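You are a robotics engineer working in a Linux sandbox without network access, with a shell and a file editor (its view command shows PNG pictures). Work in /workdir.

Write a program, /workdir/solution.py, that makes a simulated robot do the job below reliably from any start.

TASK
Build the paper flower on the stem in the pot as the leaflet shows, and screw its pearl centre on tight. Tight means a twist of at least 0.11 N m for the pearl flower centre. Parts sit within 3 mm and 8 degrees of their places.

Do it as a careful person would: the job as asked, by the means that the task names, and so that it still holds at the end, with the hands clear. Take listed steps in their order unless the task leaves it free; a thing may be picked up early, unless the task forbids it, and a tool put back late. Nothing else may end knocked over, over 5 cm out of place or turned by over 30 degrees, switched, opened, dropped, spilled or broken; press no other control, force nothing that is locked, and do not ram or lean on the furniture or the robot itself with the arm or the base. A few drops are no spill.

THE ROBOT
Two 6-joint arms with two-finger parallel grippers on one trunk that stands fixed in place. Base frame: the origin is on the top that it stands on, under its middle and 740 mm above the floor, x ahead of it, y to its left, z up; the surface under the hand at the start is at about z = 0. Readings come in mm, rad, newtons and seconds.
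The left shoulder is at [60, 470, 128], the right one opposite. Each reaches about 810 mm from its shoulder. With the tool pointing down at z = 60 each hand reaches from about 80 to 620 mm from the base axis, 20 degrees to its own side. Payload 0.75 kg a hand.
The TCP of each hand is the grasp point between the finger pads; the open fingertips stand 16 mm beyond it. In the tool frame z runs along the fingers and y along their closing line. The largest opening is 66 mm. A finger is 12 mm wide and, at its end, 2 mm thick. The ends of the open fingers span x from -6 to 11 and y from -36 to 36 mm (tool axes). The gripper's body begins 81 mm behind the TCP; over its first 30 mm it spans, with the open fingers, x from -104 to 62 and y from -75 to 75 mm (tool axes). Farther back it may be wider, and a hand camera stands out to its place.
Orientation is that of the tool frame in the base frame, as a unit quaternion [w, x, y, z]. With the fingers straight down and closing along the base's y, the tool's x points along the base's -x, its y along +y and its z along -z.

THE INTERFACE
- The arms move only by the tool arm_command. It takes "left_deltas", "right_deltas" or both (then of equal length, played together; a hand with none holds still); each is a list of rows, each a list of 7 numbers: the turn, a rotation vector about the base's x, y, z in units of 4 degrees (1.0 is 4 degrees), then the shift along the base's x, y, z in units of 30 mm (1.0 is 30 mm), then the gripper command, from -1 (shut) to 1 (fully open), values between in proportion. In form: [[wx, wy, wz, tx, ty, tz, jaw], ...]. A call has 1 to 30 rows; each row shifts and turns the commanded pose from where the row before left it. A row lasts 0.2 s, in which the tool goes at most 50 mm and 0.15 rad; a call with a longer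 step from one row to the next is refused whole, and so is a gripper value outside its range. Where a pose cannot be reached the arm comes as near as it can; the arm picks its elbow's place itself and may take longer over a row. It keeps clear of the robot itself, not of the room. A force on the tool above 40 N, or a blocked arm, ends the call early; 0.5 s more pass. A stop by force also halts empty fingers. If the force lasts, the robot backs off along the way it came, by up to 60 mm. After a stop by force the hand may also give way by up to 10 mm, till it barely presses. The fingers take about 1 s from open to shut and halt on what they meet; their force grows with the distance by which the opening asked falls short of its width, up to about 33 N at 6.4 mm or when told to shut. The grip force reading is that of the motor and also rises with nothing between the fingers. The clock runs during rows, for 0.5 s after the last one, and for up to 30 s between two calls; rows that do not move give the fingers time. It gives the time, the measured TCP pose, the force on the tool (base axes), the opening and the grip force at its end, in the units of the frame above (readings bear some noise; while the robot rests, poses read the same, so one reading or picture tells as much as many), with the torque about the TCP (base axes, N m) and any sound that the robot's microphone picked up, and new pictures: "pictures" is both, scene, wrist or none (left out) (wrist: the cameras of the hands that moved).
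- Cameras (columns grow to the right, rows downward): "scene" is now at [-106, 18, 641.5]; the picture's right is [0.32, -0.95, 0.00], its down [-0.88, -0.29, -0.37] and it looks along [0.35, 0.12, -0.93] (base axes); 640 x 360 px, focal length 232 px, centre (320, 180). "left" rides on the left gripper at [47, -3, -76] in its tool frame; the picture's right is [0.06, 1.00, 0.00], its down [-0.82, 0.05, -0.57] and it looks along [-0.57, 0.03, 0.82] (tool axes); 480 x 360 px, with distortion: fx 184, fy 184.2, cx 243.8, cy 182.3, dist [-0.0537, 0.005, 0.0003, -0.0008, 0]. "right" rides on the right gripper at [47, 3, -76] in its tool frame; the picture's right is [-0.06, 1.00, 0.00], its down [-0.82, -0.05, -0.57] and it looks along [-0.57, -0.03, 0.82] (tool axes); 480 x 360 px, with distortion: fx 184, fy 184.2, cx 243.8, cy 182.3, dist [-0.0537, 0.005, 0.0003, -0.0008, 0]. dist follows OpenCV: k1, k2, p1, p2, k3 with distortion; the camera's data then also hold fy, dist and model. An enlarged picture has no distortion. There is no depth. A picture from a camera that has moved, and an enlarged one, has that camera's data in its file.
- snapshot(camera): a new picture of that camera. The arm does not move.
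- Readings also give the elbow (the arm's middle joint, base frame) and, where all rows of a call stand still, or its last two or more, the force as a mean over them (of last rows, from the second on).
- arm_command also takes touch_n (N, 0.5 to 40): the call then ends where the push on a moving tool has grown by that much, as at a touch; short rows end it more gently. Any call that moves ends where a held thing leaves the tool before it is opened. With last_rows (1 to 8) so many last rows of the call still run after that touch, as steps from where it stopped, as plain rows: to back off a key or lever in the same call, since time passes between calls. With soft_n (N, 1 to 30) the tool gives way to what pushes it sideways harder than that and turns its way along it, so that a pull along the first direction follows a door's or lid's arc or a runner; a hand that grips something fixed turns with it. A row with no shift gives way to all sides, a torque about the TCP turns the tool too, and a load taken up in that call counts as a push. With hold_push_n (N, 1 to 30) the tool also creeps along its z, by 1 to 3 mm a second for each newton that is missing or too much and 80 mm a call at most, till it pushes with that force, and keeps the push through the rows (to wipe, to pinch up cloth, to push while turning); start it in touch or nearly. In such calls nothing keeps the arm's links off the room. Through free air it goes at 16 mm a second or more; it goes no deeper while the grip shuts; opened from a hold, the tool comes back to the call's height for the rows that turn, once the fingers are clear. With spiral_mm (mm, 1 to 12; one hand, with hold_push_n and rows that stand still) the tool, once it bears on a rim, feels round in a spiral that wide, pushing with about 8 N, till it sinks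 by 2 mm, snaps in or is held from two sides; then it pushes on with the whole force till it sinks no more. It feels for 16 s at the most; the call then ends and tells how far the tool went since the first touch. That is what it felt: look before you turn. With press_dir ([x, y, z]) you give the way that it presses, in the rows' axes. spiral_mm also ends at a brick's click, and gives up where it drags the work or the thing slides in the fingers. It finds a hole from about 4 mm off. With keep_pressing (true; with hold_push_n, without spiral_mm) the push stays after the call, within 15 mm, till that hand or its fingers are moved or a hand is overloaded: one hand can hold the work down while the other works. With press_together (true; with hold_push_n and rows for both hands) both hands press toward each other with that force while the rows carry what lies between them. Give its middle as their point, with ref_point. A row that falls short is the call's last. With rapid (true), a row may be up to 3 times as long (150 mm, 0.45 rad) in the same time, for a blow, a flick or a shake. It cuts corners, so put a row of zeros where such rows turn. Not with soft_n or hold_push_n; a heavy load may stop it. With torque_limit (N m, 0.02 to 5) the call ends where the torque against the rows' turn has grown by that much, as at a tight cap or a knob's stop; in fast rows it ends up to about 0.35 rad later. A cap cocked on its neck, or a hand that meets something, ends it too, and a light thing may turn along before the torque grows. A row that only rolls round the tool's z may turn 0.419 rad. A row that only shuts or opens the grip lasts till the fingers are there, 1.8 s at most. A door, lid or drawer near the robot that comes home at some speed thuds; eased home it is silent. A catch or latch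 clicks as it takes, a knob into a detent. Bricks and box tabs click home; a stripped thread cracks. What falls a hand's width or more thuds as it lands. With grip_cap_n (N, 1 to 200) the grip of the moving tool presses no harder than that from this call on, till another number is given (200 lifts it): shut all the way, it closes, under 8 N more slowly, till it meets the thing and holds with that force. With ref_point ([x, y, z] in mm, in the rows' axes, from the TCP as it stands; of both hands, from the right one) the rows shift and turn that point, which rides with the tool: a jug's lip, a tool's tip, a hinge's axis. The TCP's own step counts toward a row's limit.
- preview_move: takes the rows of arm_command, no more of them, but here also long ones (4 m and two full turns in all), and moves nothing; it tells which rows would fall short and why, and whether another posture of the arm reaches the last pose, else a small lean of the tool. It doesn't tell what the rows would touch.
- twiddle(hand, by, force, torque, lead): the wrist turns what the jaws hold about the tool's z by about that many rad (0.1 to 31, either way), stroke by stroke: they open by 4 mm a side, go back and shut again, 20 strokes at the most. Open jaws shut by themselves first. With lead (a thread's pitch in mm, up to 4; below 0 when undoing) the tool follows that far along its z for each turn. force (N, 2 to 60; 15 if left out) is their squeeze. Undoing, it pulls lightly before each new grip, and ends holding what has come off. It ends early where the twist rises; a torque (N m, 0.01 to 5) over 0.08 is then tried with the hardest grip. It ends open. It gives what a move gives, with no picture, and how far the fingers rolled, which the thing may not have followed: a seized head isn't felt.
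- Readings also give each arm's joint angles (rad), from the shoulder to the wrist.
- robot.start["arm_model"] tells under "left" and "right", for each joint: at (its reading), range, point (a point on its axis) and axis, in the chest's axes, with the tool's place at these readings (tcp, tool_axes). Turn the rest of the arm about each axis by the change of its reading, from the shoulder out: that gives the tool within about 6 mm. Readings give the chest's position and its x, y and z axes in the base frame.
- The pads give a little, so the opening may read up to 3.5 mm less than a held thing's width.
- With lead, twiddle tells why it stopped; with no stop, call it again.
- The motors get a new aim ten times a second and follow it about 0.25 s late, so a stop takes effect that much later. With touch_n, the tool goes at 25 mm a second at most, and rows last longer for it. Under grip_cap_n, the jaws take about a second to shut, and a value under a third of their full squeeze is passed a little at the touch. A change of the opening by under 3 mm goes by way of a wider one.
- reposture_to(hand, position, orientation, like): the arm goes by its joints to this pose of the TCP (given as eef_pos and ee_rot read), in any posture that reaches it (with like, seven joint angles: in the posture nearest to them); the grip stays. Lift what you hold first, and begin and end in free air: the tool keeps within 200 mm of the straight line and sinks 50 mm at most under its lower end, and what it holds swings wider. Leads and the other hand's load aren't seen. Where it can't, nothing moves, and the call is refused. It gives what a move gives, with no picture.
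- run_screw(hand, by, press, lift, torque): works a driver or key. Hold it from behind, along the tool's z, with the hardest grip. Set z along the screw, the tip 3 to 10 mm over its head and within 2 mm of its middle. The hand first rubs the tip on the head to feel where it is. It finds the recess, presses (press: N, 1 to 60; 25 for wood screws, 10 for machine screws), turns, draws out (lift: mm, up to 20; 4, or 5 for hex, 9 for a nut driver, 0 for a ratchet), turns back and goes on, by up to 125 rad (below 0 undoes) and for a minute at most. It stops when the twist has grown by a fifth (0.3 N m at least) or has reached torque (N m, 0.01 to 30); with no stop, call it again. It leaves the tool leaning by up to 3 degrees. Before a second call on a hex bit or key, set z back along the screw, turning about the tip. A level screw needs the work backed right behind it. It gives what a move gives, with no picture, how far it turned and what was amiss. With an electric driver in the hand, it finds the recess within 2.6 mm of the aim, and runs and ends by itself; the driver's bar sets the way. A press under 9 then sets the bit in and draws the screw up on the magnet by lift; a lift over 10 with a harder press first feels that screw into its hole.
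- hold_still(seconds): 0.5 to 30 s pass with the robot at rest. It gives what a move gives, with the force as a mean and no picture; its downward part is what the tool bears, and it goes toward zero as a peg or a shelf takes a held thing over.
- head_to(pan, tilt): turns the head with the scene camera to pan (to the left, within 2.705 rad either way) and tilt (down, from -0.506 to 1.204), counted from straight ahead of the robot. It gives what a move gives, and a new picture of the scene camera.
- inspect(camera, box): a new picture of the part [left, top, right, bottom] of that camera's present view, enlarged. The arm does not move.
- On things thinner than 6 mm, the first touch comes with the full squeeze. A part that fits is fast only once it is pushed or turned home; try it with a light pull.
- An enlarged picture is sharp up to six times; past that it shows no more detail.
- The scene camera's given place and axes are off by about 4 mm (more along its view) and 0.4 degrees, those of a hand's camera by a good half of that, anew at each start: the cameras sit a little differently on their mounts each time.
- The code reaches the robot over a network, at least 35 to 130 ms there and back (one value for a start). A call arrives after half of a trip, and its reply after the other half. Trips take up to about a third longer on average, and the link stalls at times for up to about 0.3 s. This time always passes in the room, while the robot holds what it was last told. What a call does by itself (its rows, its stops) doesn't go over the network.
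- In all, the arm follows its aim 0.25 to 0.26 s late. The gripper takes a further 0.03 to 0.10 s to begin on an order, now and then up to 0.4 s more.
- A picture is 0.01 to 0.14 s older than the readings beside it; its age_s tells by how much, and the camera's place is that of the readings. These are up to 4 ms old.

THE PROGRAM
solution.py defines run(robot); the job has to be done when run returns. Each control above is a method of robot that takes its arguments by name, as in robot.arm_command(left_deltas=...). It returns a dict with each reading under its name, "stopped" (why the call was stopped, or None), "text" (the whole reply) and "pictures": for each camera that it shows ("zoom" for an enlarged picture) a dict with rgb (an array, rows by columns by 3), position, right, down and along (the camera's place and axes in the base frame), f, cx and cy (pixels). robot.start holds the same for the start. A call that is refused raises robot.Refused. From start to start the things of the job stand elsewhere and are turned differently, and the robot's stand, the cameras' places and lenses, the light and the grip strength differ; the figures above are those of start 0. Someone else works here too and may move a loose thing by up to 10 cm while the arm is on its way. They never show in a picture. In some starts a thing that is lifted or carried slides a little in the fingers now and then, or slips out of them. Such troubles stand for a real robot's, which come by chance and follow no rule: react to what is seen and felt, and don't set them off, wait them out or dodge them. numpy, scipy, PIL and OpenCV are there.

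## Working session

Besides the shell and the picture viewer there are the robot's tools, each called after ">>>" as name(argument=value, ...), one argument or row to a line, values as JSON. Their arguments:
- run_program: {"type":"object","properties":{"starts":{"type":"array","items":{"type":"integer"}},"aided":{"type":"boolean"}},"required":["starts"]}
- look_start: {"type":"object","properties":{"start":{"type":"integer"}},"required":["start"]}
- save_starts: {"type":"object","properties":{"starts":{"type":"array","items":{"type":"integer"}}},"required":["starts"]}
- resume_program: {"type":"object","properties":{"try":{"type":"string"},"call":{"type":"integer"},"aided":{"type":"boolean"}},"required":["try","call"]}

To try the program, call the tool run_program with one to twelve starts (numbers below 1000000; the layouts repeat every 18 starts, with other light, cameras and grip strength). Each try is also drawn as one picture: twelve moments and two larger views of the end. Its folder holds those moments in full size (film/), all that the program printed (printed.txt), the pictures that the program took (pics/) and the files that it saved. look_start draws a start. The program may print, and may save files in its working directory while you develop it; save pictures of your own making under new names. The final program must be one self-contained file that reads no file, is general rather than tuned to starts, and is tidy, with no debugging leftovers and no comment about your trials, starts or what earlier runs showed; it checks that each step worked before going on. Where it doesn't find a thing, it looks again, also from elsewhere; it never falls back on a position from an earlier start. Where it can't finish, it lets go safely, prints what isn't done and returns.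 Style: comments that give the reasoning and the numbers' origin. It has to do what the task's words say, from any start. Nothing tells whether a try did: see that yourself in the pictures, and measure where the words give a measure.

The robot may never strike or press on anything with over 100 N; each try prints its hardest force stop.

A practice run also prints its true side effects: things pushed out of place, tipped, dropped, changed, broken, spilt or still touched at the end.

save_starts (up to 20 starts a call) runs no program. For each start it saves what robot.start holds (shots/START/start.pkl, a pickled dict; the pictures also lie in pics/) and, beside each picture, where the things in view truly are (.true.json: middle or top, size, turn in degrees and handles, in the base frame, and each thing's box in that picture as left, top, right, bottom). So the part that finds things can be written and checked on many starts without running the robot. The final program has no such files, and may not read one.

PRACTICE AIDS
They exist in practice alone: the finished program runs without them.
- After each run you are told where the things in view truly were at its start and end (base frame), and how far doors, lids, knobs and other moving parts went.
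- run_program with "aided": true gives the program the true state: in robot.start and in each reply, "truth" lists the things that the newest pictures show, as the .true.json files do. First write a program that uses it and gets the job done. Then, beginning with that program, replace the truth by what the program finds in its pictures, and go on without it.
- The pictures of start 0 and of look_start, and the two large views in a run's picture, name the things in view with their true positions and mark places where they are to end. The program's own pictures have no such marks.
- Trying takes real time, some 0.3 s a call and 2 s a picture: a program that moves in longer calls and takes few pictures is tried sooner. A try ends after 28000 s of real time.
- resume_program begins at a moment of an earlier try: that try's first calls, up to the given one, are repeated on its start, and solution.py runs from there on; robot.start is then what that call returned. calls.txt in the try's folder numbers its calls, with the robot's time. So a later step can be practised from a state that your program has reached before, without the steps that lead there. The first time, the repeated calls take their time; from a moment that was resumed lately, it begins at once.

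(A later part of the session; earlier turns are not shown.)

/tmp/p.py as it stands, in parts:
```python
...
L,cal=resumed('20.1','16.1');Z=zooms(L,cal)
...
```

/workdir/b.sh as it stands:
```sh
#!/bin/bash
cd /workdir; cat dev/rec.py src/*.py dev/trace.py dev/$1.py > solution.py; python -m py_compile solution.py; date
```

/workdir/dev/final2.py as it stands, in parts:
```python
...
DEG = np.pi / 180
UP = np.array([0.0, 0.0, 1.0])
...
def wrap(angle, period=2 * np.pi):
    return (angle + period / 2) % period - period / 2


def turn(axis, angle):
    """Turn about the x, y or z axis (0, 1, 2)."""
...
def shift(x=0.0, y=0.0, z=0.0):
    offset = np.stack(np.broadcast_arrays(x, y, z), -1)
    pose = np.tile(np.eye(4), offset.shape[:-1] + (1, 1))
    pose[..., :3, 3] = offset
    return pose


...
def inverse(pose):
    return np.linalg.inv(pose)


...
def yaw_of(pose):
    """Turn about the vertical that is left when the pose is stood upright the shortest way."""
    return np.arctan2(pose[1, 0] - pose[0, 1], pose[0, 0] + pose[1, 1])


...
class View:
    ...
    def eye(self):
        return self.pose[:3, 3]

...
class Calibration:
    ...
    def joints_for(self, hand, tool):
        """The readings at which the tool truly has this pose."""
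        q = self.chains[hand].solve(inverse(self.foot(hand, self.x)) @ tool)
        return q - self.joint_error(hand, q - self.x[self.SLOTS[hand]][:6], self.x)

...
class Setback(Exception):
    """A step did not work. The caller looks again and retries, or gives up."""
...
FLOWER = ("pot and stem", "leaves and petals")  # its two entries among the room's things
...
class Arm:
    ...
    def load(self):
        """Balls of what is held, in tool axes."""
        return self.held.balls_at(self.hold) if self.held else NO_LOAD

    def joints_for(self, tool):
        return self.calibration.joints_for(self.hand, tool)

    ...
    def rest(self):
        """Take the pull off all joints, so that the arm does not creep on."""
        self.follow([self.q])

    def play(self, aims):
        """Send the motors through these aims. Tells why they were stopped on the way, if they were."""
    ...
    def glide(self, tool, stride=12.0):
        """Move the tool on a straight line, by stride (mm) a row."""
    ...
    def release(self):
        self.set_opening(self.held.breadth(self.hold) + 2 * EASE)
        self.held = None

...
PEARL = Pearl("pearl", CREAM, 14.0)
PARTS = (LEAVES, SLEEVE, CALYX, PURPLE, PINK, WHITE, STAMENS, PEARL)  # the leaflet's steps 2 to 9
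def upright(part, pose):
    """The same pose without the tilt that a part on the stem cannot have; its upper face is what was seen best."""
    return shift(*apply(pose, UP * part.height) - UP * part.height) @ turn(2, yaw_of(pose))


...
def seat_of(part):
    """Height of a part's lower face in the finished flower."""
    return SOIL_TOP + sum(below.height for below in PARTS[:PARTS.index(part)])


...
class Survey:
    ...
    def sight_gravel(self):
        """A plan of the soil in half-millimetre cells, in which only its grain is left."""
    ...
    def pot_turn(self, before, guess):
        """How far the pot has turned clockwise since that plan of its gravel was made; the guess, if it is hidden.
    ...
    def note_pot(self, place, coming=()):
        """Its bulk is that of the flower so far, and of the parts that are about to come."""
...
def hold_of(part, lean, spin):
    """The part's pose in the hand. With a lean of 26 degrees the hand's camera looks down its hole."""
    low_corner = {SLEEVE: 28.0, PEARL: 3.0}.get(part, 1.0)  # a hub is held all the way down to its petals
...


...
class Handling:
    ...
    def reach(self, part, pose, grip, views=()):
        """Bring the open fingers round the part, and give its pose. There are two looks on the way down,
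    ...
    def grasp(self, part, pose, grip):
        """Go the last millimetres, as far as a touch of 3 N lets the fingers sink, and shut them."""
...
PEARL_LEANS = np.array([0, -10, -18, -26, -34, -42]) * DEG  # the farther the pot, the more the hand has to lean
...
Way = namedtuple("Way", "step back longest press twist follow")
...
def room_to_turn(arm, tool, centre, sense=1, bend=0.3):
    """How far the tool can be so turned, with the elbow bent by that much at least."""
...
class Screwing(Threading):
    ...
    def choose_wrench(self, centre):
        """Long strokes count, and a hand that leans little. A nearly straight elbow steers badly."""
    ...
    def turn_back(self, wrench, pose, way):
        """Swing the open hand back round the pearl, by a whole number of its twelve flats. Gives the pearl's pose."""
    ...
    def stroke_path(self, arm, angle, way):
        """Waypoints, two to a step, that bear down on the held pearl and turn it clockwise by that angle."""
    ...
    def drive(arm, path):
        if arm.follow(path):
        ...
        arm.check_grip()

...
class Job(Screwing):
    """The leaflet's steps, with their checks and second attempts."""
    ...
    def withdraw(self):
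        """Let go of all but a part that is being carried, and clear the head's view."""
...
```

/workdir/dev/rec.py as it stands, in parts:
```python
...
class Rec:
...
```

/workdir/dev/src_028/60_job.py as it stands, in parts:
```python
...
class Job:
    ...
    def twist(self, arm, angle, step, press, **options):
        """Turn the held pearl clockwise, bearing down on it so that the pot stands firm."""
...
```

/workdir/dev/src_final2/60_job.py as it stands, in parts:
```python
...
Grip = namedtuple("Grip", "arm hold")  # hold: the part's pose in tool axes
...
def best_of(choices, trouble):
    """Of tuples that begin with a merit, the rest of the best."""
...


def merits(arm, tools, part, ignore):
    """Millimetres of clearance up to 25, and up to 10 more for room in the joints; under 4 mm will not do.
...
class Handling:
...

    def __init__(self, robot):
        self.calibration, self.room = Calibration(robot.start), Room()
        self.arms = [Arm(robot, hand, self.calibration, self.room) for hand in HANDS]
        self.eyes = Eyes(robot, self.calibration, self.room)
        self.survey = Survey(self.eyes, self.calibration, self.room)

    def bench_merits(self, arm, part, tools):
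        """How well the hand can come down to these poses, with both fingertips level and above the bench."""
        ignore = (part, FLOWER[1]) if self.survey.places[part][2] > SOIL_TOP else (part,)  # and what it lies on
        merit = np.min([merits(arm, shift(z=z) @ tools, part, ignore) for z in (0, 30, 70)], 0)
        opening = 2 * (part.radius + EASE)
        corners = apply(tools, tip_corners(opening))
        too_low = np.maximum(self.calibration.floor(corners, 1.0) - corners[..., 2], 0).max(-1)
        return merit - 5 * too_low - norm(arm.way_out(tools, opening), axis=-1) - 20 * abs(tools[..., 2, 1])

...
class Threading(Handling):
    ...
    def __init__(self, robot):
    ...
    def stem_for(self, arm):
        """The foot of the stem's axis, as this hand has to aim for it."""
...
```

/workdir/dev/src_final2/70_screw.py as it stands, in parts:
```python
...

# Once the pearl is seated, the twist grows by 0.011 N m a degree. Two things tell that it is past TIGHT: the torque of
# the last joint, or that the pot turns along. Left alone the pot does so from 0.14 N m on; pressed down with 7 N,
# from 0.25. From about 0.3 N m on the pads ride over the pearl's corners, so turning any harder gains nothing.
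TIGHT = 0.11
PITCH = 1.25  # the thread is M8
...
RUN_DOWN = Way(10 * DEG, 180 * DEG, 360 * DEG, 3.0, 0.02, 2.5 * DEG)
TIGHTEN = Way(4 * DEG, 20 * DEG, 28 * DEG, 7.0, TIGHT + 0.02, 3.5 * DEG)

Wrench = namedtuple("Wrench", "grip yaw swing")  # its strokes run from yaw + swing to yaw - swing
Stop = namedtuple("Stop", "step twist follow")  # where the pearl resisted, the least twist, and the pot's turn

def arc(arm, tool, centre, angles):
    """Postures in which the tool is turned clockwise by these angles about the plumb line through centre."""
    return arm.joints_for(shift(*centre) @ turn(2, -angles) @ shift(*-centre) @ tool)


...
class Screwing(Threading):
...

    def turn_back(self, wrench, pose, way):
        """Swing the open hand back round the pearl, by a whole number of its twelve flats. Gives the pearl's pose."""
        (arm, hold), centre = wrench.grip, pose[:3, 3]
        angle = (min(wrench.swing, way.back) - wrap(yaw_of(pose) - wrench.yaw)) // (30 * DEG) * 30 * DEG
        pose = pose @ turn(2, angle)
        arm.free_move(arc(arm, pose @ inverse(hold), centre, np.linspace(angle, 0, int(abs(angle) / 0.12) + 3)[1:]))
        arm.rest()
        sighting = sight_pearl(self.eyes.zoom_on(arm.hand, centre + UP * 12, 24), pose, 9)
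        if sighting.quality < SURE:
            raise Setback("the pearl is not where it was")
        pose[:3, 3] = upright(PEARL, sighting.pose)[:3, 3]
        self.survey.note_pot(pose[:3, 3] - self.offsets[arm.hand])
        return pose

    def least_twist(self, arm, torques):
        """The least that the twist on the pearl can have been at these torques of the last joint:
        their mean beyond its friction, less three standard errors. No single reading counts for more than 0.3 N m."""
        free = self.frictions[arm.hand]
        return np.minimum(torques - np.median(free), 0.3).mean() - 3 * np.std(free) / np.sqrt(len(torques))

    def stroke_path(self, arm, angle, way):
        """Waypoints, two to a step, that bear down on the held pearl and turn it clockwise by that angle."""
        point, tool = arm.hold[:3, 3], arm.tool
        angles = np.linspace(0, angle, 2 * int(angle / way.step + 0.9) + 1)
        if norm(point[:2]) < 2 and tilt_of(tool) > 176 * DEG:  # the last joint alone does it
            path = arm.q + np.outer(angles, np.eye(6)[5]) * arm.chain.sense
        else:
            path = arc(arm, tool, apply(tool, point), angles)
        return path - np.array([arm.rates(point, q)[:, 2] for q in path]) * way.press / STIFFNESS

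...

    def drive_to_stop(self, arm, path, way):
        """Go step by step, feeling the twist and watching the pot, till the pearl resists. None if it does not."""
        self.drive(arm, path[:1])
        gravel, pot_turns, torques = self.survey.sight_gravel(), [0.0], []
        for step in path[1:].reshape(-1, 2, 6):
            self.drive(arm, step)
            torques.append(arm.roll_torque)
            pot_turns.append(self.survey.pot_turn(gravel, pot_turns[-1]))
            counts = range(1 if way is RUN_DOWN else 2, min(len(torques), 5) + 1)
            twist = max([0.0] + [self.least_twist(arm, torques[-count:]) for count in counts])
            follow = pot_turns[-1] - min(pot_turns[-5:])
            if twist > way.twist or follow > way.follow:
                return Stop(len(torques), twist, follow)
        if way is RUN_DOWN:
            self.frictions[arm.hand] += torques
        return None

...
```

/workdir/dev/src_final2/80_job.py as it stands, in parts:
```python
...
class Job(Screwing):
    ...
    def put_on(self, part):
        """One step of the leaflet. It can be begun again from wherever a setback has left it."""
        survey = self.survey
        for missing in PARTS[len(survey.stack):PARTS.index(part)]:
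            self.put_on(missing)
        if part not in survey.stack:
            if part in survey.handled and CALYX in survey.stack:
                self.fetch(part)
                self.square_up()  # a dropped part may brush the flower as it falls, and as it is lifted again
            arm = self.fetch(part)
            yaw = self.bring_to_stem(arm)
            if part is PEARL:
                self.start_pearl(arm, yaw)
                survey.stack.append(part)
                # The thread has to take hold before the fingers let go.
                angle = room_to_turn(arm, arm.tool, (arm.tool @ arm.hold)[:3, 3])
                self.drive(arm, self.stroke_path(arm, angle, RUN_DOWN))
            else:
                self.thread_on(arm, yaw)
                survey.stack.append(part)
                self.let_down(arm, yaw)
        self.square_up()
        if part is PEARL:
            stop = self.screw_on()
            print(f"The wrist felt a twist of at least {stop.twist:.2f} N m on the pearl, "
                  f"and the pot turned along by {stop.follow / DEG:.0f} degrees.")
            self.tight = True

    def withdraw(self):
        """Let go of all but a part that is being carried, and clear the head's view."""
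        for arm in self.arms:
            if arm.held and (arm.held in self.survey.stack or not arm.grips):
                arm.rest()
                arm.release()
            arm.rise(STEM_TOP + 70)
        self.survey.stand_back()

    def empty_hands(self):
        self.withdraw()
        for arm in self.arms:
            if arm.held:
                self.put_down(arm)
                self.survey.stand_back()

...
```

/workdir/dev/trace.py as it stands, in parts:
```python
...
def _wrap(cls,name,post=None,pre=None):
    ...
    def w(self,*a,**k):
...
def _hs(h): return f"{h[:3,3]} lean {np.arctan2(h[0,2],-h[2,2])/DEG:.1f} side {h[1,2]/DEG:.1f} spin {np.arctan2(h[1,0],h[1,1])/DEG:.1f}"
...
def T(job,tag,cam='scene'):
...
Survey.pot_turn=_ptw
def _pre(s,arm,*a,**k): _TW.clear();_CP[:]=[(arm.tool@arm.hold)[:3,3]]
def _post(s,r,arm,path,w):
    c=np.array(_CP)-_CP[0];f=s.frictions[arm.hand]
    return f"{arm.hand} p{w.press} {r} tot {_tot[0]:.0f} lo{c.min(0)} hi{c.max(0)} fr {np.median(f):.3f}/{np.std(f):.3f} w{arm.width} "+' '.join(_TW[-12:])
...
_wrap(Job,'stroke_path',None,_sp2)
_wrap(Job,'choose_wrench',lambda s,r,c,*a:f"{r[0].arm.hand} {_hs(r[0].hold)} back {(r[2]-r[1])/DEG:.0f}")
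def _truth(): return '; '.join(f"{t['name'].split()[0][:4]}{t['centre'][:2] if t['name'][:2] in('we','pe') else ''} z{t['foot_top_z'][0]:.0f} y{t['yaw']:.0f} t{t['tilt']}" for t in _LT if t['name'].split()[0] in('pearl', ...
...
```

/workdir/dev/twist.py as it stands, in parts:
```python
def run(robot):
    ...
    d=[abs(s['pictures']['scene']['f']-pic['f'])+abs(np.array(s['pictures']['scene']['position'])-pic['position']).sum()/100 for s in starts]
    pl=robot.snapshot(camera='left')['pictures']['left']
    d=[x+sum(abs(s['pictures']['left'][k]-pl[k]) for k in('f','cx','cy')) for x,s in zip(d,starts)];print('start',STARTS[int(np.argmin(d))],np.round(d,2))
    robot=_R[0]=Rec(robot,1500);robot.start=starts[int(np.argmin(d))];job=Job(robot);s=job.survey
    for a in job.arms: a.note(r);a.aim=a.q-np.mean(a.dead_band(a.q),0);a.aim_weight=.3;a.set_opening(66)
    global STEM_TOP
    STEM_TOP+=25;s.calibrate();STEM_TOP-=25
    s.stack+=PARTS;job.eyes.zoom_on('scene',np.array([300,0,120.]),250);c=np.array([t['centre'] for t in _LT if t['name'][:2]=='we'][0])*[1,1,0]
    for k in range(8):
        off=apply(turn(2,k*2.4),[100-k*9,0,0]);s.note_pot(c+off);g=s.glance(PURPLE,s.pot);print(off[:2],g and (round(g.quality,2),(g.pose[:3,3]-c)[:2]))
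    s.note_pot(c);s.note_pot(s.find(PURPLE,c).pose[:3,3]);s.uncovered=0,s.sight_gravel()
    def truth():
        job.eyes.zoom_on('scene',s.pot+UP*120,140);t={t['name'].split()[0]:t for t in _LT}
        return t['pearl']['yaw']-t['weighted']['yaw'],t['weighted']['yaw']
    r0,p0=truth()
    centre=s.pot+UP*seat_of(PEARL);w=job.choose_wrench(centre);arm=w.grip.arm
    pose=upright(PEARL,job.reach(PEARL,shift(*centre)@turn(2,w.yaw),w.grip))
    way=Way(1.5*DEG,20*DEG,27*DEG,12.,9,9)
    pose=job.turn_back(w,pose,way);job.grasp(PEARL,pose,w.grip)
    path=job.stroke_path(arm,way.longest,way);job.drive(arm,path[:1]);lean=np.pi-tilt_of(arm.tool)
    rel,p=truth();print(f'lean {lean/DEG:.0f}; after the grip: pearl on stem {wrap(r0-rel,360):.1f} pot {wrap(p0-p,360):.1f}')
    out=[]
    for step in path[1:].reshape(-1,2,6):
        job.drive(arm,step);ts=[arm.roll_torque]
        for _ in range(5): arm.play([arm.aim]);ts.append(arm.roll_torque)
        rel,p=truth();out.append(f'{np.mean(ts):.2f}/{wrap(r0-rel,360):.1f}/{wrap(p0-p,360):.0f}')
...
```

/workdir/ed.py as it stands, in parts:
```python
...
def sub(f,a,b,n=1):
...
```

```bash
cd /workdir && cat > a_.py <<'EOF'
import sys,pickle,numpy as np
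from scipy.spatial.transform import Rotation as R
np.set_printoptions(precision=2,suppress=True,linewidth=200)
f=open(sys.argv[1]+'/log.pkl','rb');L=[]
while 1:
    try:L.append(pickle.load(f))
    except EOFError:break
h=[list(k)[0].split('_')[0] for n,k,d in L if n=='arm_command'][-8]
grp=[]
for i,(n,k,d) in enumerate(L):
    if n=='arm_command': grp.append(d)
    elif n=='inspect':
        if len(grp)>=4 and i>len(L)-140:
            g=grp[-6:] if len(grp)==6 else grp[-1:];m=lambda k:np.mean([x[h+'_'+k] for x in g],0)
            M=R.from_quat(np.roll(g[-1][h+'_ee_rot'],-1)).as_matrix()
            t={t['name'].split()[0]:t for t in d['truth']}
            print(i,'yaw %.1f'%np.degrees(np.arctan2(M[1,1],M[0,1])),'roll %.1f'%np.degrees(M[2,1]),np.round(m('eef_pos'),1),'T',m('wrist_torque'),'Tt',M.T@m('wrist_torque'),'F',np.round(m('force')),'w %.1f'%m('gripper_width'),'g %.0f'%m('grip_force'),t['pearl']['yaw'],t['weighted']['yaw'],t['weighted']['tilt'])
        grp=[]
print(h)
EOF
./py a_.py runs/063_start80
```

```text
82 yaw 151.2 roll -3.1 [370.7 -16.9 205.7] T [-0.08  0.05 -0.03] Tt [0.01 0.1  0.02] F [2. 2. 1.] w 38.9 g 0 79.0 33.0 0
88 yaw 151.3 roll -2.9 [368.9 -16.5 204.1] T [ 0.36 -0.24  0.03] Tt [ 0.03 -0.43 -0.03] F [ 5.  7. 17.] w 26.4 g 27 79.0 33.0 0
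95 yaw 149.8 roll -2.9 [368.9 -17.2 203.8] T [ 0.4  -0.06  0.1 ] Tt [-0.17 -0.38  0.01] F [ 7.  8. 18.] w 26.2 g 27 78.0 32.0 0
102 yaw 148.7 roll -2.7 [368.6 -17.3 203.1] T [0.01 0.1  0.1 ] Tt [-0.13  0.04 -0.04] F [ 7.  8. 21.] w 26.2 g 27 78.0 32.0 0
109 yaw 146.8 roll -2.9 [368.2 -17.4 202.6] T [ 0.47 -0.18  0.16] Tt [-0.16 -0.5  -0.06] F [ 2. -0. 15.] w 26.3 g 27 77.0 32.0 0
116 yaw 145.6 roll -3.3 [367.6 -17.6 202.5] T [0.16 0.08 0.13] Tt [-0.2  -0.09 -0.02] F [ 4.  3. 17.] w 26.4 g 27 77.0 32.0 0
123 yaw 144.3 roll -2.9 [367.5 -17.7 201.6] T [ 0.18 -0.    0.11] Tt [-0.14 -0.15 -0.03] F [ 4.  3. 17.] w 26.4 g 27 76.0 32.0 0
130 yaw 142.6 roll -2.9 [367.1 -17.8 201.3] T [ 0.39 -0.15  0.15] Tt [-0.17 -0.4  -0.04] F [ 1. -0. 14.] w 26.4 g 27 76.0 32.0 0
137 yaw 141.0 roll -3.1 [366.9 -17.5 201.4] T [ 0.36 -0.13  0.17] Tt [-0.19 -0.37 -0.06] F [-6. -9.  9.] w 26.4 g 27 76.0 32.0 0
144 yaw 139.4 roll -3.1 [366.7 -17.1 201.3] T [ 0.32 -0.16  0.19] Tt [-0.16 -0.35 -0.1 ] F [ -6. -10.   9.] w 26.4 g 27 75.0 32.0 0
151 yaw 138.0 roll -3.1 [366.3 -17.  201.1] T [ 0.34 -0.15  0.2 ] Tt [-0.2  -0.36 -0.09] F [-4. -9.  9.] w 26.4 g 27 75.0 32.0 0
158 yaw 136.3 roll -2.9 [365.9 -16.8 201. ] T [ 0.37 -0.13  0.16] Tt [-0.21 -0.36 -0.03] F [-4. -8. 10.] w 26.2 g 27 74.0 32.0 0
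165 yaw 134.9 roll -2.9 [365.6 -16.6 200.9] T [ 0.36 -0.11  0.11] Tt [-0.19 -0.34  0.02] F [-5. -9.  9.] w 26.2 g 27 74.0 32.0 0
172 yaw 133.2 roll -2.9 [364.7 -16.5 200.1] T [ 0.33 -0.09  0.12] Tt [-0.21 -0.3   0.01] F [-5. -9.  9.] w 25.7 g 27 74.0 31.0 0
179 yaw 131.9 roll -3.0 [364.2 -16.6 199.8] T [ 0.33 -0.13  0.16] Tt [-0.21 -0.32 -0.03] F [-5. -9.  9.] w 25.4 g 27 74.0 31.0 0
186 yaw 130.2 roll -3.2 [363.9 -16.3 199.6] T [ 0.31 -0.09  0.16] Tt [-0.23 -0.28 -0.03] F [ -6. -10.   8.] w 25.2 g 27 74.0 31.0 0
193 yaw 128.9 roll -2.9 [363.5 -15.8 199.6] T [ 0.26 -0.11  0.12] Tt [-0.17 -0.25 -0.02] F [ -6. -10.   8.] w 25.2 g 27 73.0 31.0 0
200 yaw 127.1 roll -2.9 [363.  -15.2 199.6] T [ 0.2  -0.11  0.11] Tt [-0.13 -0.21 -0.04] F [-6. -9.  8.] w 25.2 g 27 72.0 30.0 0
207 yaw 125.9 roll -2.8 [362.5 -15.  199.5] T [ 0.26 -0.11  0.18] Tt [-0.21 -0.25 -0.06] F [ -6. -10.   8.] w 25.2 g 27 72.0 30.0 0
214 yaw 124.6 roll -3.1 [361.9 -14.6 199.6] T [ 0.27 -0.13  0.2 ] Tt [-0.23 -0.26 -0.08] F [ -6. -10.   7.] w 25.2 g 27 71.0 30.0 0
right
```

```bash
cd /workdir && f=$(grep -l "def draw_near" runs/*/solution.py | tail -1); echo $f; awk '/def draw_near/{p=1} p&&/^$/{exit} p' $f; grep -h "choose_wrench\|drive_to_stop.*p7" runs/049*/trace.txt runs/057*/trace.txt runs/059*/trace.txt | cut -c1-230 | sed 's/  */ /g'; grep -n "POT_RADIUS =\|SOIL_TOP =\|POT_RADIUS,\|STEM_TOP =" src/40_shapes.py | head -3; sed -n '/^class Pearl/,/^class Cov/p' src/40_shapes.py | head -24
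```

```text
runs/055_start56/solution.py
    def draw_near(self, pose):
        """Draw the pot a little nearer by the leaves' hub, which is so low that the pot does not tip.
        The hand leans by 50 degrees, for the stem to pass its camera."""
        pull = shift(*-45 * unit(self.survey.pot))  # the soft arm falls short of that by a centimetre or two
        arm = self.take_topmost(pose, pull @ pose, [50 * DEG])
        arm.glide(pull @ arm.tool, 3)
        arm.release()
        self.survey.note_pot((arm.tool @ arm.hold)[:3, 3] - self.offsets[arm.hand])
[511 0s] choose_wrench right [-0. 0. 19.] lean 0.0 side 0.0 spin 0.0 back 108
[746 0s] drive_to_stop right p7.0 2 tot 2497 lo[ 0. -0. -0.] hi[0. 0. 0.] fr 0.043/0.023 w26.0 22r105 28r102
[467 0s] choose_wrench right [ 3.9 0. 20.2] lean -18.0 side 0.0 spin 0.0 back 14
[760 0s] drive_to_stop right p7.0 0 tot 2054 lo[-0.7 -0.1 0. ] hi[0.2 0.3 0.5] fr 0.006/0.038 w26.1 3 3 6 6 4 -0 6
[841 0s] drive_to_stop right p7.0 2 tot 2385 lo[ 0. -1.6 -0.2] hi[0.8 0. 0.1] fr 0.006/0.038 w26.1 19r122 27<1>r119
[561 0s] choose_wrench right [-0. 0. 19.] lean 0.0 side 0.0 spin 0.0 back 101
[739 0s] drive_to_stop right p7.0 3 tot 2469 lo[-0.3 -0.6 -0.8] hi[0. 0. 0.] fr 0.046/0.025 w26.2 21r309 21r305 27r303
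[432 0s] choose_wrench left [ 3.9 0. 20.2] lean -18.0 side 0.0 spin 0.0 back 138
[670 0s] drive_to_stop left p7.0 2 tot 2206 lo[-0.5 -0.2 -0.3] hi[0. 0. 0.] fr 0.011/0.042 w26.6 26r181 29r179
[480 0s] choose_wrench left [-0. 0. 19.] lean 0.0 side 0.0 spin 0.0 back 245
[707 0s] drive_to_stop left p7.0 2 tot 2500 lo[-0.4 -0.1 0. ] hi[0. 0. 0.] fr 0.043/0.023 w26.2 21r19 31r15
[472 0s] choose_wrench left [ 5.6 0. 20.6] lean -34.0 side 0.0 spin 0.0 back 114
[745 0s] drive_to_stop left p7.0 0 tot 1770 lo[-0.8 -0.2 -0.7] hi[0.2 0.4 0.1] fr -0.038/0.059 w26.1 -2 -5 -2 1 -3 -7 5
[913 0s] drive_to_stop left p7.0 0 tot 2252 lo[-1.7 -0.3 -1.5] hi[0. 1. 0.4] fr -0.032/0.054 w26.8 9 2<1>r324 8<1>r320 14<2>r317 19<2>r315 17<2>r314 13<2>r313
[949 0s] drive_to_stop left p7.0 0 tot 2372 lo[-2.5 0. -3.1] hi[0. 1. 0.] fr -0.032/0.054 w26.1 12<2>r312 3<2>r313 10<2>r313 5<2>r313 -1<2>r313 11<2>r313 11<2>r313
[491 0s] choose_wrench left [-0. 0. 19.] lean 0.0 side 0.0 spin 0.0 back 245
[726 0s] drive_to_stop left p7.0 4 tot 2484 lo[-0.5 0. 0. ] hi[0. 0. 0.4] fr 0.040/0.026 w26.3 19r293 17r290 27r286 27r283
[534 0s] choose_wrench right [-0. 0. 19.] lean 0.0 side 0.0 spin 0.0 back 100
[789 0s] drive_to_stop right p7.0 2 tot 2415 lo[-0.1 -0.2 -0.3] hi[0. 0. 0.] fr 0.031/0.025 w26.1 20r252 26r248
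[510 0s] choose_wrench right [-0. 0. 19.] lean 0.0 side 0.0 spin 0.0 back 101
[904 0s] drive_to_stop right p7.0 5 tot 2442 lo[-0.8 -0.7 -2.7] hi[0. 0. 0.] fr 0.035/0.026 w26.4 10 13r112 10 26r105 33r102
[507 0s] choose_wrench left [ 5.6 0. 20.6] lean -34.0 side 0.0 spin 0.0 back 118
[837 0s] drive_to_stop left p7.0 0 tot 2251 lo[-2.1 -0.1 -3. ] hi[0. 1.1 0. ] fr 0.002/0.055 w26.2 13<1>r21 22<1>r21 23<1>r21 19<2>r20 9<2>r20 5<2>r20 3<2>r20
[561 0s] choose_wrench right [-0. 0. 19.] lean 0.0 side 0.0 spin 0.0 back 117
[806 0s] drive_to_stop right p7.0 4 tot 2512 lo[-0.1 -0.4 -0.6] hi[0.2 0. 0. ] fr 0.049/0.026 w26.0 18r254 18r250 23r247 28r244
[538 0s] choose_wrench right [ 3.9 0. 20.2] lean -18.0 side 0.0 spin 0.0 back 14
[789 0s] drive_to_stop right p7.0 2 tot 2199 lo[ 0. -0.1 0. ] hi[0.1 0.2 1.1] fr 0.013/0.042 w26.3 25r121 31r118
[503 692s] choose_wrench left [-0. 0. 19.] lean 0.0 side 0.0 spin 0.0 back 256
[761 0s] drive_to_stop left p7.0 Stop(step=4, twist=np.float64(0.17850688091087483), follow=np.float64(0.0)) tot 2430 lo[-0.2 0. -1.2] hi[0.8 0.7 0. ] fr 0.042/0.024 w26.1 16r45 19r42 26r38 29r35
[551 0s] choose_wrench right [-0. 0. 19.] lean 0.0 side 0.0 spin 0.0 back 117
[858 0s] drive_to_stop right p7.0 Stop(step=4, twist=np.float64(0.14610364489284852), follow=np.float64(0.0)) tot 2484 lo[-1.1 -0.2 -2.1] hi[0. 0.1 0. ] fr 0.044/0.023 w26.2 19r254 20r251 24r248 24r245
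13:POT_RADIUS, SOIL_RADIUS, SOIL_TOP = 60.0, 54.0, 71.0
class Pearl(Part):
    """A white dome on a twelve-sided gold band. Its y runs across two of the flats."""

    radius, height, fold, cell = 13.5, 13.6, 12, 0.8
    balls = np.array([[0, 0, 10, 17]], float)
    BAND = apply(turn(2, 15 * DEG), lathe([(13.2, 0), (14, 0.8), (14, height)], 12))
    DOME = lathe([(12.8 * np.cos(angle), 14.2 + 11 * np.sin(angle)) for angle in np.arange(0, 90, 6) * DEG], 64)

    def lines(self, eye):
        whole = silhouette(np.r_[self.BAND, self.DOME], eye, 110, GOLD, 0.12)
        on_band = whole.points[:, 2] < self.height + 0.1
        if eye[2] > self.height:
            return [piece(whole, on_band), silhouette(self.DOME, eye, 90, None, 0.12)]
        return [piece(whole, on_band), piece(whole._replace(colour=None), ~on_band)]

    def attitudes(self):
        return [np.eye(4), turn(2, 15 * DEG)] + tilts(20 * DEG, 8) + tilts(90 * DEG, 16)


class Uncoloured:
    """A shape against a background that may have any colour, also its own."""

    def __init__(self, shape):
        self.shape, self.middle = shape, shape.middle
```

```bash
cd /workdir && cat > e_.py <<'EOF'
s=open('dev/twist.py').read()
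a=s.index("    for k in range(8):");b=s.index("    s.note_pot(c);s.note_pot(s.find")
s=s[:a]+s[b:]
a=s.index("    way=Way(1.5*DEG")
s=s[:a]+'''    if abs(w.grip.hold[0,2])>.1:
        job.grasp(PEARL,pose,w.grip);t0=arm.tool;goal=np.array([270.,-60.,0]) if arm.hand=='right' else np.array([215.,35.,0]);move=shift(*goal-s.pot)
        arm.glide(shift(z=24)@t0,3);arm.glide(move@shift(z=22)@t0,4);arm.glide(move@t0,2);arm.release();s.note_pot(goal);job.withdraw()
        rel,p=truth();print(f'after the carry: pearl on stem {wrap(r0-rel,360):.1f}')
        c=np.array([t['centre'] for t in _LT if t['name'][:2]=='we'][0])*[1,1,0];s.note_pot(c)
        PEARL_LEANS[:]=0
        centre=s.pot+UP*seat_of(PEARL);w=job.choose_wrench(centre);arm=w.grip.arm
        pose=upright(PEARL,job.reach(PEARL,shift(*centre)@turn(2,w.yaw),w.grip))
    way=Way(2*DEG,5*DEG,27*DEG,7.,9,9)
    pose=job.turn_back(w,pose,way);job.grasp(PEARL,pose,w.grip)
    q=job.stroke_path(arm,way.longest,way)[0];job.drive(arm,[q]);e=np.eye(6)[5]*arm.chain.sense*DEG
    for name,angles in (('undo',range(-3,-37,-3)),('tighten',range(-32,9,2))):
        out=[]
        for a in angles:
            job.drive(arm,[q+e*a]);ts=[arm.roll_torque]
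            for _ in range(3): arm.play([arm.aim]);ts.append(arm.roll_torque)
            rel,p=truth();out.append(f'{wrap(r0-rel,360):.0f}:{100*np.mean(ts):.0f}')
        print(name,' '.join(out))
    arm.rest();arm.release();job.withdraw()
STARTS=[74,78,80]
'''
open('dev/twist.py','w').write(s)
EOF
./py e_.py; ./b.sh twist
```

```text
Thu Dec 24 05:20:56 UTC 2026
```

>>> resume_program(
  try="060_start80",
  call=863,
  aided=true,
)

```text
start 80: the program ran to its end; ended at 1330 s after 259 calls; force stops 0; side effects: none; picture: runs/064_start80/film.png
truly, at the start (base frame, mm): weighted flower pot middle [371.0, -6.0, 99.0], turned 41.0 degrees; green paper leaf pair middle [447.0, -328.0, 18.0], turned -156.0 degrees; green stem sleeve middle [148.0, 44.0, 23.0], turned 166.0 degrees; teal paper calyx middle [290.0, -414.0, 9.0], turned -13.0 degrees; large purple petal ring middle [380.0, 274.0, 21.0], turned 14.0 degrees; pink petal ring middle [52.0, 125.0, 12.0], turned -89.0 degrees; small white petal ring middle [194.0, -51.0, 7.0], turned -87.0 degrees; yellow stamen ring middle [250.0, 316.0, 12.0], turned -147.0 degrees; pearl flower centre middle [63.0, -244.0, 12.0], turned -178.0 degrees; leaf board middle [318.0, -266.0, 3.0], turned -88.0 degrees; petal board middle [350.0, 253.0, 3.0], turned -89.0 degrees; flower leaflet middle [627.0, -6.0, 133.0], turned -88.0 degrees
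truly, at the end (base frame, mm): weighted flower pot middle [320.0, -42.0, 99.0], turned 31.0 degrees; green paper leaf pair middle [319.0, -41.0, 82.0], turned 82.0 degrees; green stem sleeve middle [320.0, -42.0, 104.0], turned 8.0 degrees; teal paper calyx middle [320.0, -38.0, 133.0], turned 105.0 degrees; large purple petal ring middle [321.0, -41.0, 154.0], turned 172.0 degrees; pink petal ring middle [320.0, -42.0, 162.0], turned -98.0 degrees; small white petal ring middle [320.0, -45.0, 170.0], turned -98.0 degrees; yellow stamen ring middle [320.0, -42.0, 181.0], turned -5.0 degrees; pearl flower centre middle [320.0, -42.0, 199.0], turned 74.0 degrees; orange t-shirt middle [297.0, 537.0, 40.0], its own corners (two of the hem, then the upper outer ends) [[378.0, 557.0, 11.0], [298.0, 570.0, 6.0], [224.0, 604.0, 6.0], [329.0, 459.0, 11.0]], the middle of its top edge [217.0, 499.0, 16.0], 19% lying open; t-shirt tray middle [383.0, 543.0, 23.0], turned -90.0 degrees; blue t-shirt middle [467.0, 549.0, 34.0], its own corners (two of the hem, then the upper outer ends) [[514.0, 572.0, 6.0], [501.0, 512.0, 5.0], [479.0, 470.0, 5.0], [436.0, 579.0, 5.0]], the middle of its top edge [480.0, 493.0, 33.0], 19% lying open; leaf board middle [318.0, -266.0, 3.0], turned -88.0 degrees; petal board middle [350.0, 253.0, 3.0], turned -89.0 degrees
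start 80 [13.2 11.5  0.2]
after the carry: pearl on stem -1.0
undo -2:-21 -3:-16 -6:-15 -9:-8 -12:-14 -15:-9 -18:-8 -21:-6 -24:-6 -27:-5 -31:-4 -34:-1
tighten -30:2 -28:6 -26:7 -24:7 -23:5 -21:11 -19:8 -17:10 -15:10 -13:10 -12:14 -10:11 -9:14 -7:17 -6:16 -4:19 -3:19 -2:23 -1:22 1:27 3:29
```

>>> resume_program(
  try="060_start74",
  call=874,
  aided=true,
)

```text
start 74: the program crashed; ended at 1255 s after 68 calls; force stops 0; side effects: none; picture: runs/065_start74/film.png
truly, at the start (base frame, mm): weighted flower pot middle [399.0, 8.0, 99.0], turned 118.0 degrees; green paper leaf pair middle [454.0, -236.0, 18.0], turned 77.0 degrees; green stem sleeve middle [227.0, 21.0, 23.0], turned -33.0 degrees; teal paper calyx middle [105.0, -141.0, 6.0], turned 180.0 degrees; large purple petal ring middle [471.0, 305.0, 21.0], turned -97.0 degrees; pink petal ring middle [271.0, 341.0, 18.0], turned -93.0 degrees; small white petal ring middle [280.0, -340.0, 13.0], turned -137.0 degrees; yellow stamen ring middle [347.0, 208.0, 12.0], turned -1.0 degrees; pearl flower centre middle [169.0, 5.0, 12.0], turned -75.0 degrees; leaf board middle [343.0, -235.0, 3.0], turned -90.0 degrees; petal board middle [348.0, 264.0, 3.0], turned -89.0 degrees; flower leaflet middle [623.0, -73.0, 133.0], turned -92.0 degrees
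truly, at the end (base frame, mm): weighted flower pot middle [383.0, 20.0, 99.0], turned 114.0 degrees; green paper leaf pair middle [384.0, 20.0, 82.0], turned -99.0 degrees; green stem sleeve middle [383.0, 21.0, 104.0], turned -98.0 degrees; teal paper calyx middle [387.0, 20.0, 133.0], turned -4.0 degrees; large purple petal ring middle [384.0, 21.0, 154.0], turned 51.0 degrees; pink petal ring middle [384.0, 21.0, 162.0], turned 80.0 degrees; small white petal ring middle [385.0, 18.0, 170.0], turned -64.0 degrees; yellow stamen ring middle [384.0, 21.0, 181.0], turned -79.0 degrees; pearl flower centre middle [383.0, 20.0, 199.0], turned 59.0 degrees; petal board middle [348.0, 264.0, 3.0], turned -89.0 degrees; leaf board middle [343.0, -235.0, 3.0], turned -90.0 degrees; flower leaflet middle [623.0, -73.0, 133.0], turned -92.0 degrees
start 74 [ 0.1  2.  13.3]
Traceback (most recent call last):
  File "solution.py", line 2390, in run
    arm.glide(shift(z=24)@t0,3);arm.glide(move@shift(z=22)@t0,4);arm.glide(move@t0,2);arm.release();s.note_pot(goal);job.withdraw()
                                ~~~~~~~~~^^^^^^^^^^^^^^^^^^^^^^^
  File "solution.py", line 2280, in w
    r=f(self,*a,**k)
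  File "solution.py", line 733, in glide
    self.free_move(path)
    ~~~~~~~~~~~~~~^^^^^^
  File "solution.py", line 723, in free_move
    raise Setback(f"the {self.hand} arm was stopped: {stop}")
<run_path>.Setback: the left arm was stopped: stopped in row 30 (left hand): the held thing left the tool; the commanded pose is now the measured one
```

>>> resume_program(
  try="060_start78",
  call=929,
  aided=true,
)

```text
start 78: the program crashed; ended at 1356 s after 71 calls; force stops 0; side effects: none; picture: runs/066_start78/film.png
truly, at the start (base frame, mm): weighted flower pot middle [384.0, 8.0, 99.0], turned -170.0 degrees; green paper leaf pair middle [399.0, -147.0, 18.0], turned 154.0 degrees; green stem sleeve middle [347.0, 133.0, 29.0], turned -174.0 degrees; teal paper calyx middle [353.0, -292.0, 12.0], turned 148.0 degrees; large purple petal ring middle [482.0, 340.0, 21.0], turned -70.0 degrees; pink petal ring middle [187.0, 279.0, 16.0], turned 59.0 degrees; small white petal ring middle [213.0, -89.0, 10.0], turned 14.0 degrees; yellow stamen ring middle [157.0, 33.0, 6.0], turned 54.0 degrees; pearl flower centre middle [448.0, -281.0, 18.0], turned -73.0 degrees; petal board middle [341.0, 267.0, 3.0], turned -88.0 degrees; leaf board middle [325.0, -229.0, 3.0], turned -87.0 degrees; flower leaflet middle [630.0, 12.0, 133.0], turned -91.0 degrees; orange t-shirt middle [297.0, 537.0, 40.0], its own corners (two of the hem, then the upper outer ends) [[378.0, 557.0, 11.0], [298.0, 570.0, 6.0], [224.0, 604.0, 6.0], [329.0, 459.0, 11.0]], the middle of its top edge [217.0, 499.0, 16.0], 19% lying open
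truly, at the end (base frame, mm): weighted flower pot middle [375.0, 31.0, 99.0], turned -168.0 degrees; green paper leaf pair middle [375.0, 31.0, 82.0], turned 106.0 degrees; green stem sleeve middle [375.0, 31.0, 104.0], turned -87.0 degrees; teal paper calyx middle [379.0, 30.0, 133.0], turned -14.0 degrees; large purple petal ring middle [375.0, 32.0, 154.0], turned -45.0 degrees; pink petal ring middle [374.0, 31.0, 162.0], turned -134.0 degrees; small white petal ring middle [377.0, 30.0, 170.0], turned -3.0 degrees; yellow stamen ring middle [375.0, 31.0, 181.0], turned 143.0 degrees; pearl flower centre middle [375.0, 31.0, 199.0], turned 171.0 degrees; petal board middle [342.0, 267.0, 3.0], turned -88.0 degrees; leaf board middle [325.0, -229.0, 3.0], turned -87.0 degrees; flower leaflet middle [630.0, 12.0, 133.0], turned -91.0 degrees
start 78 [ 1.9  0.2 11.5]
Traceback (most recent call last):
  File "solution.py", line 2390, in run
    arm.glide(shift(z=24)@t0,3);arm.glide(move@shift(z=22)@t0,4);arm.glide(move@t0,2);arm.release();s.note_pot(goal);job.withdraw()
                                ~~~~~~~~~^^^^^^^^^^^^^^^^^^^^^^^
  File "solution.py", line 2280, in w
    r=f(self,*a,**k)
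  File "solution.py", line 733, in glide
    self.free_move(path)
    ~~~~~~~~~~~~~~^^^^^^
  File "solution.py", line 723, in free_move
    raise Setback(f"the {self.hand} arm was stopped: {stop}")
<run_path>.Setback: the left arm was stopped: stopped in row 29 (left hand): the held thing left the tool; the commanded pose is now the measured one
```

```bash
cd /workdir && cp dev/final2.py solution.py && md5sum solution.py
```

```text
f526dc30c8277c6ea40a3e5de9ea5f1f  solution.py
```

```bash
cd /workdir && cat > a_.py <<'EOF'
import pickle
exec(open('dev/final2.py').read())
class R: start=pickle.load(open('shots/74/start.pkl','rb'));Refused=KeyError
job=Job(R)
print(job.arms[0].chain.upper,job.arms[0].chain.fore,job.arms[0].chain.hand)
for p in [(290,5),(320,0),(345,0),(371,-6),(399,8),(425,0),(456,0)]:
    job.survey.stack=list(PARTS);job.survey.note_pot(np.array([*p,0.]));c=job.survey.pot+UP*seat_of(PEARL)
    arm=job.arms[0 if p[1]>0 else 1];x,y,_=c-arm.chain.shoulder
    for bend in (.55,.4,.35):
        o=[]
        for lean in PEARL_LEANS:
            tool=shift(*c)@turn(2,np.arctan2(y,x))@inverse(hold_of(PEARL,lean,0))
            o.append('%d:%d(%.2f)'%(-lean/DEG,sum(room_to_turn(arm,tool,c,s,bend) for s in(-1,1))/DEG,arm.joints_for(tool)[2]-arm.chain.crank))
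        print(p,bend,*o)
EOF
./py a_.py
```

```text
305.8631556758676 299.97413221809643 199.81491435826308
(290, 5) 0.55 0:0(0.47) 10:156(0.81) 18:168(1.02) 26:168(1.20) 34:174(1.37) 42:174(1.52)
(290, 5) 0.4 0:318(0.47) 10:192(0.81) 18:186(1.02) 26:186(1.20) 34:186(1.37) 42:186(1.52)
(290, 5) 0.35 0:318(0.47) 10:204(0.81) 18:192(1.02) 26:192(1.20) 34:186(1.37) 42:186(1.52)
(320, 0) 0.55 0:0(0.10) 10:90(0.66) 18:132(0.91) 26:150(1.11) 34:156(1.28) 42:162(1.44)
(320, 0) 0.4 0:0(0.10) 10:132(0.66) 18:156(0.91) 26:162(1.11) 34:168(1.28) 42:168(1.44)
(320, 0) 0.35 0:0(0.10) 10:144(0.66) 18:162(0.91) 26:168(1.11) 34:168(1.28) 42:174(1.44)
(345, 0) 0.55 0:0(0.00) 10:0(0.54) 18:108(0.82) 26:132(1.04) 34:144(1.22) 42:150(1.38)
(345, 0) 0.4 0:0(0.00) 10:84(0.54) 18:132(0.82) 26:150(1.04) 34:156(1.22) 42:162(1.38)
(345, 0) 0.35 0:0(0.00) 10:102(0.54) 18:138(0.82) 26:150(1.04) 34:156(1.22) 42:162(1.38)
(371, -6) 0.55 0:0(0.00) 10:0(0.43) 18:90(0.75) 26:119(0.99) 34:138(1.18) 42:144(1.34)
(371, -6) 0.4 0:0(0.00) 10:36(0.43) 18:114(0.75) 26:138(0.99) 34:150(1.18) 42:156(1.34)
(371, -6) 0.35 0:0(0.00) 10:59(0.43) 18:119(0.75) 26:138(0.99) 34:150(1.18) 42:156(1.34)
(399, 8) 0.55 0:0(0.00) 10:0(0.10) 18:54(0.63) 26:102(0.89) 34:119(1.10) 42:132(1.27)
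(399, 8) 0.4 0:0(0.00) 10:0(0.10) 18:84(0.63) 26:119(0.89) 34:132(1.10) 42:144(1.27)
(399, 8) 0.35 0:0(0.00) 10:0(0.10) 18:90(0.63) 26:119(0.89) 34:138(1.10) 42:144(1.27)
(425, 0) 0.55 0:0(0.00) 10:0(0.00) 18:0(0.37) 26:66(0.73) 34:102(0.97) 42:114(1.16)
(425, 0) 0.4 0:0(0.00) 10:0(0.00) 18:0(0.37) 26:90(0.73) 34:114(0.97) 42:126(1.16)
(425, 0) 0.35 0:0(0.00) 10:0(0.00) 18:18(0.37) 26:90(0.73) 34:114(0.97) 42:126(1.16)
(456, 0) 0.55 0:0(0.00) 10:0(0.00) 18:0(0.00) 26:0(0.55) 34:78(0.84) 42:102(1.05)
(456, 0) 0.4 0:0(0.00) 10:0(0.00) 18:0(0.00) 26:48(0.55) 34:90(0.84) 42:108(1.05)
(456, 0) 0.35 0:0(0.00) 10:0(0.00) 18:0(0.00) 26:59(0.55) 34:96(0.84) 42:114(1.05)
```

```bash
cd /workdir && cat > e_.py <<'EOF'
from ed import *
f='src/70_screw.py'
s=open(f).read()
a=s.index('# Once the pearl is seated');b=s.index('TIGHT = 0.11')
s=s[:a]+'''# Once the pearl is seated, the twist grows by 0.011 N m a degree. The torque of the last joint tells when it is past
# TIGHT, unless something gives first. The pot turns along from 0.14 N m on or, pressed down with 7 N, from 0.25.
# The pads ride over the pearl's corners from 0.2 to 0.3 N m on, as the grip is weak or strong.
'''+s[b:]
a=s.index('Wrench = namedtuple');b=s.index('def arc(')
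s=s[:a]+'''# A hand on the pearl. Its strokes run from yaw + swing to yaw - swing.
# frictions: the torques (N m) of its last joint while the pearl ran free.
Wrench = namedtuple("Wrench", "grip yaw swing frictions")
USUAL_FRICTIONS = [-0.02, 0.04, 0.1] * 2  # to begin with: the joint's own 0.04 N m, with a wide scatter


class Resistance(namedtuple("Resistance", "twist follow", defaults=(0.0, 0.0))):
    """What a stroke has met: the least that the twist can have been, and how far the pot turned along."""

    def ends(self, way):
        return self.twist > way.twist or self.follow > way.follow


def least_twist(torques, frictions):
    """The mean of these torques of the last joint beyond its friction, less three standard errors.
    No single reading counts for more than 0.3 N m."""
    return np.minimum(torques - np.median(frictions), 0.3).mean() - 3 * np.std(frictions) / np.sqrt(len(torques))


'''+s[b:]
a=s.index('    def __init__(self, robot):');b=s.index('    def turn_back(')
s=s[:a]+'''    def choose_wrenches(self, centre):
        """One for each way. For running down, long strokes count most. For tightening, a hand that leans little,
        since its last joint feels the twist best. A nearly straight elbow steers badly."""
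        choices = []
        for arm, lean in itertools.product(self.arms, PEARL_LEANS):
            hold, (x, y, _) = hold_of(PEARL, lean, 0), centre - arm.chain.shoulder
            tool = shift(*centre) @ turn(2, np.arctan2(y, x)) @ inverse(hold)
            back, ahead = (room_to_turn(arm, tool, centre, sense, 0.55) for sense in (-1, 1))
            if back + ahead > 50 * DEG:  # that leaves a stroke of 15 degrees, however the flats stand
                merit = min(merits(arm, shift(z=32) @ tool, PEARL, FLOWER), 0) - abs(lean)
                yaw, swing = np.arctan2(y, x) + (back - ahead) / 2, (back + ahead) / 2
                choices.append((merit, Wrench(Grip(arm, hold), yaw, swing, list(USUAL_FRICTIONS))))
        return {way: best_of([(merit + worth * wrench.swing, wrench) for merit, wrench in choices],
                             "no hand can turn the pearl")[0] for way, worth in ((RUN_DOWN, 1), (TIGHTEN, 0.05))}

    def fit_wrench(self, wrench, height):
        """Bring the open hand down round the pearl, whose lower face is at about that height. Gives its pose."""
        self.withdraw()
        guess = shift(*self.stem_for(wrench.grip.arm)[:2], height) @ turn(2, wrench.yaw)
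        return upright(PEARL, self.reach(PEARL, guess, wrench.grip))

'''+s[b:]
a=s.index('    def least_twist(self');b=s.index('    def stroke_path(')
s=s[:a]+s[b:]
a=s.index('    def drive_to_stop(')
s=s[:a]+'''    def drive_to_stop(self, wrench, path, way):
        """Go step by step, feeling the twist and watching the pot, till the resistance ends this way. Gives it."""
        arm, met = wrench.grip.arm, Resistance()
        self.drive(arm, path[:1])
        gravel, pot_turns, torques = self.survey.sight_gravel(), [0.0], []
        for step in path[1:].reshape(-1, 2, 6):
            self.drive(arm, step)
            torques.append(arm.roll_torque)
            pot_turns.append(self.survey.pot_turn(gravel, pot_turns[-1]))
            counts = range(1 if way is RUN_DOWN else 2, min(len(torques), 5) + 1)
            met = Resistance(max([met.twist] + [least_twist(torques[-count:], wrench.frictions) for count in counts]),
                             max(met.follow, pot_turns[-1] - min(pot_turns[-5:])))
            if met.ends(way):
                return met
        if way is RUN_DOWN:
            wrench.frictions.extend(torques)
        return met

    def stroke(self, wrench, pose, way):
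        """Swing back, grip the pearl, turn it and let go. Gives its new pose and the resistance that was met."""
        arm, pose, met = wrench.grip.arm, self.turn_back(wrench, pose, way), Resistance()
        self.grasp(PEARL, pose, wrench.grip)
        angle = min(wrench.swing + wrap(yaw_of(pose) - wrench.yaw), way.longest)
        path = self.stroke_path(arm, angle, way)
        gap = pose[2, 3] - self.stem_for(arm)[2] - seat_of(PEARL)
        if way is RUN_DOWN and gap - PITCH * angle / (2 * np.pi) > 1.5:  # the camera errs by a millimetre at most
            self.drive(arm, path)
        else:
            met = self.drive_to_stop(wrench, path, way)
        pose = pose @ turn(2, yaw_of(arm.tool @ arm.hold) - yaw_of(pose))
        if way is TIGHTEN:
            arm.rest()  # or the open fingers would sink onto the stamens
        arm.release()
        return pose, met

    def screw_on(self):
        """Run the pearl down its six turns of thread, then tighten it with a fresh grip: till the wrist has felt
        enough twist or, if the pot or the pads give before that, twice. Gives the resistance of those strokes."""
        pose = shift(*self.survey.pot + UP * (seat_of(PEARL) + 7))
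        wrenches, wrench, way, hard = self.choose_wrenches(pose[:3, 3]), None, RUN_DOWN, []
        for _ in range(60):
            if wrench is not wrenches[way]:
                wrench = wrenches[way]
                pose = self.fit_wrench(wrench, pose[2, 3])
            pose, met = self.stroke(wrench, pose, way)
            seated = met.ends(RUN_DOWN)
            if seated and way is TIGHTEN:
                hard.append(met)
                if met.twist > TIGHTEN.twist or len(hard) == 2:
                    return Resistance(max(each.twist for each in hard), sum(each.follow for each in hard))
            way = TIGHTEN if seated else RUN_DOWN
        raise Setback("the pearl does not get tight")
'''
open(f,'w').write(s)

f='src/80_job.py'
s=open(f).read()
a=s.index('    def withdraw(self):');b=s.index('    def empty_hands(')
w=s[a:b];s=s[:a]+s[b:]
s=s.replace("stop = self.screw_on()","met = self.screw_on()").replace("{stop.","{met.")
open(f,'w').write(s)
sub('src/60_job.py','    def bench_merits(self',w+'    def bench_merits(self')

f='dev/trace.py'
sub(f,"def _pre(s,arm,*a,**k): _TW","def _pre(s,wr,*a,**k): arm=wr.grip.arm;_TW")
sub(f,"def _post(s,r,arm,path,w):\n    c=np.array(_CP)-_CP[0];f=s.frictions[arm.hand]","def _post(s,r,wr,path,w):\n    c=np.array(_CP)-_CP[0];f=wr.frictions;arm=wr.grip.arm;r='%.2f/%.0f'%(r.twist,r.follow/DEG)")
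sub(f,"""_wrap(Job,'choose_wrench',lambda s,r,c,*a:f"{r[0].arm.hand} {_hs(r[0].hold)} back {(r[2]-r[1])/DEG:.0f}")""","""_wrap(Job,'fit_wrench',lambda s,p,r,*a:f"{r[0].arm.hand} {_hs(r[0].hold)} swing {r[2]/DEG:.0f}")""")
EOF
./py e_.py; awk 'length>120' src/*.py; ./b.sh full; cat > a_.py <<'EOF'
import pickle,glob
exec(''.join(open(f).read() for f in sorted(glob.glob('src/*.py'))))
class R: start=pickle.load(open('shots/74/start.pkl','rb'));Refused=KeyError
job=Job(R)
for p in [(130,43),(210,20),(266,9),(290,5),(320,0),(372,-96),(371,-6),(399,8),(425,0),(456,0),(490,0)]:
    job.survey.stack=list(PARTS);job.survey.note_pot(np.array([*p,0.]));c=job.survey.pot+UP*(seat_of(PEARL)+7)
    print(p,[(w.grip.arm.hand,round(np.arcsin(w.grip.hold[0,2])/DEG),round(w.swing/DEG)) for w in job.choose_wrenches(c).values()])
EOF
./py a_.py
```

```text
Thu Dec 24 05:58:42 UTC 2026
(130, 43) [('left', 0, 168), ('left', 0, 168)]
(210, 20) [('left', 0, 168), ('left', 0, 168)]
(266, 9) [('left', 0, 165), ('left', 0, 165)]
(290, 5) [('left', -18, 81), ('left', -10, 72)]
(320, 0) [('left', -26, 72), ('left', -10, 36)]
(372, -96) [('right', 0, 168), ('right', 0, 168)]
(371, -6) [('right', -34, 66), ('right', -18, 42)]
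(399, 8) [('left', -34, 60), ('left', -26, 48)]
(425, 0) [('left', -42, 57), ('left', -26, 30)]
(456, 0) [('left', -42, 48), ('left', -34, 36)]
(490, 0) [('left', -42, 36), ('left', -42, 36)]
```

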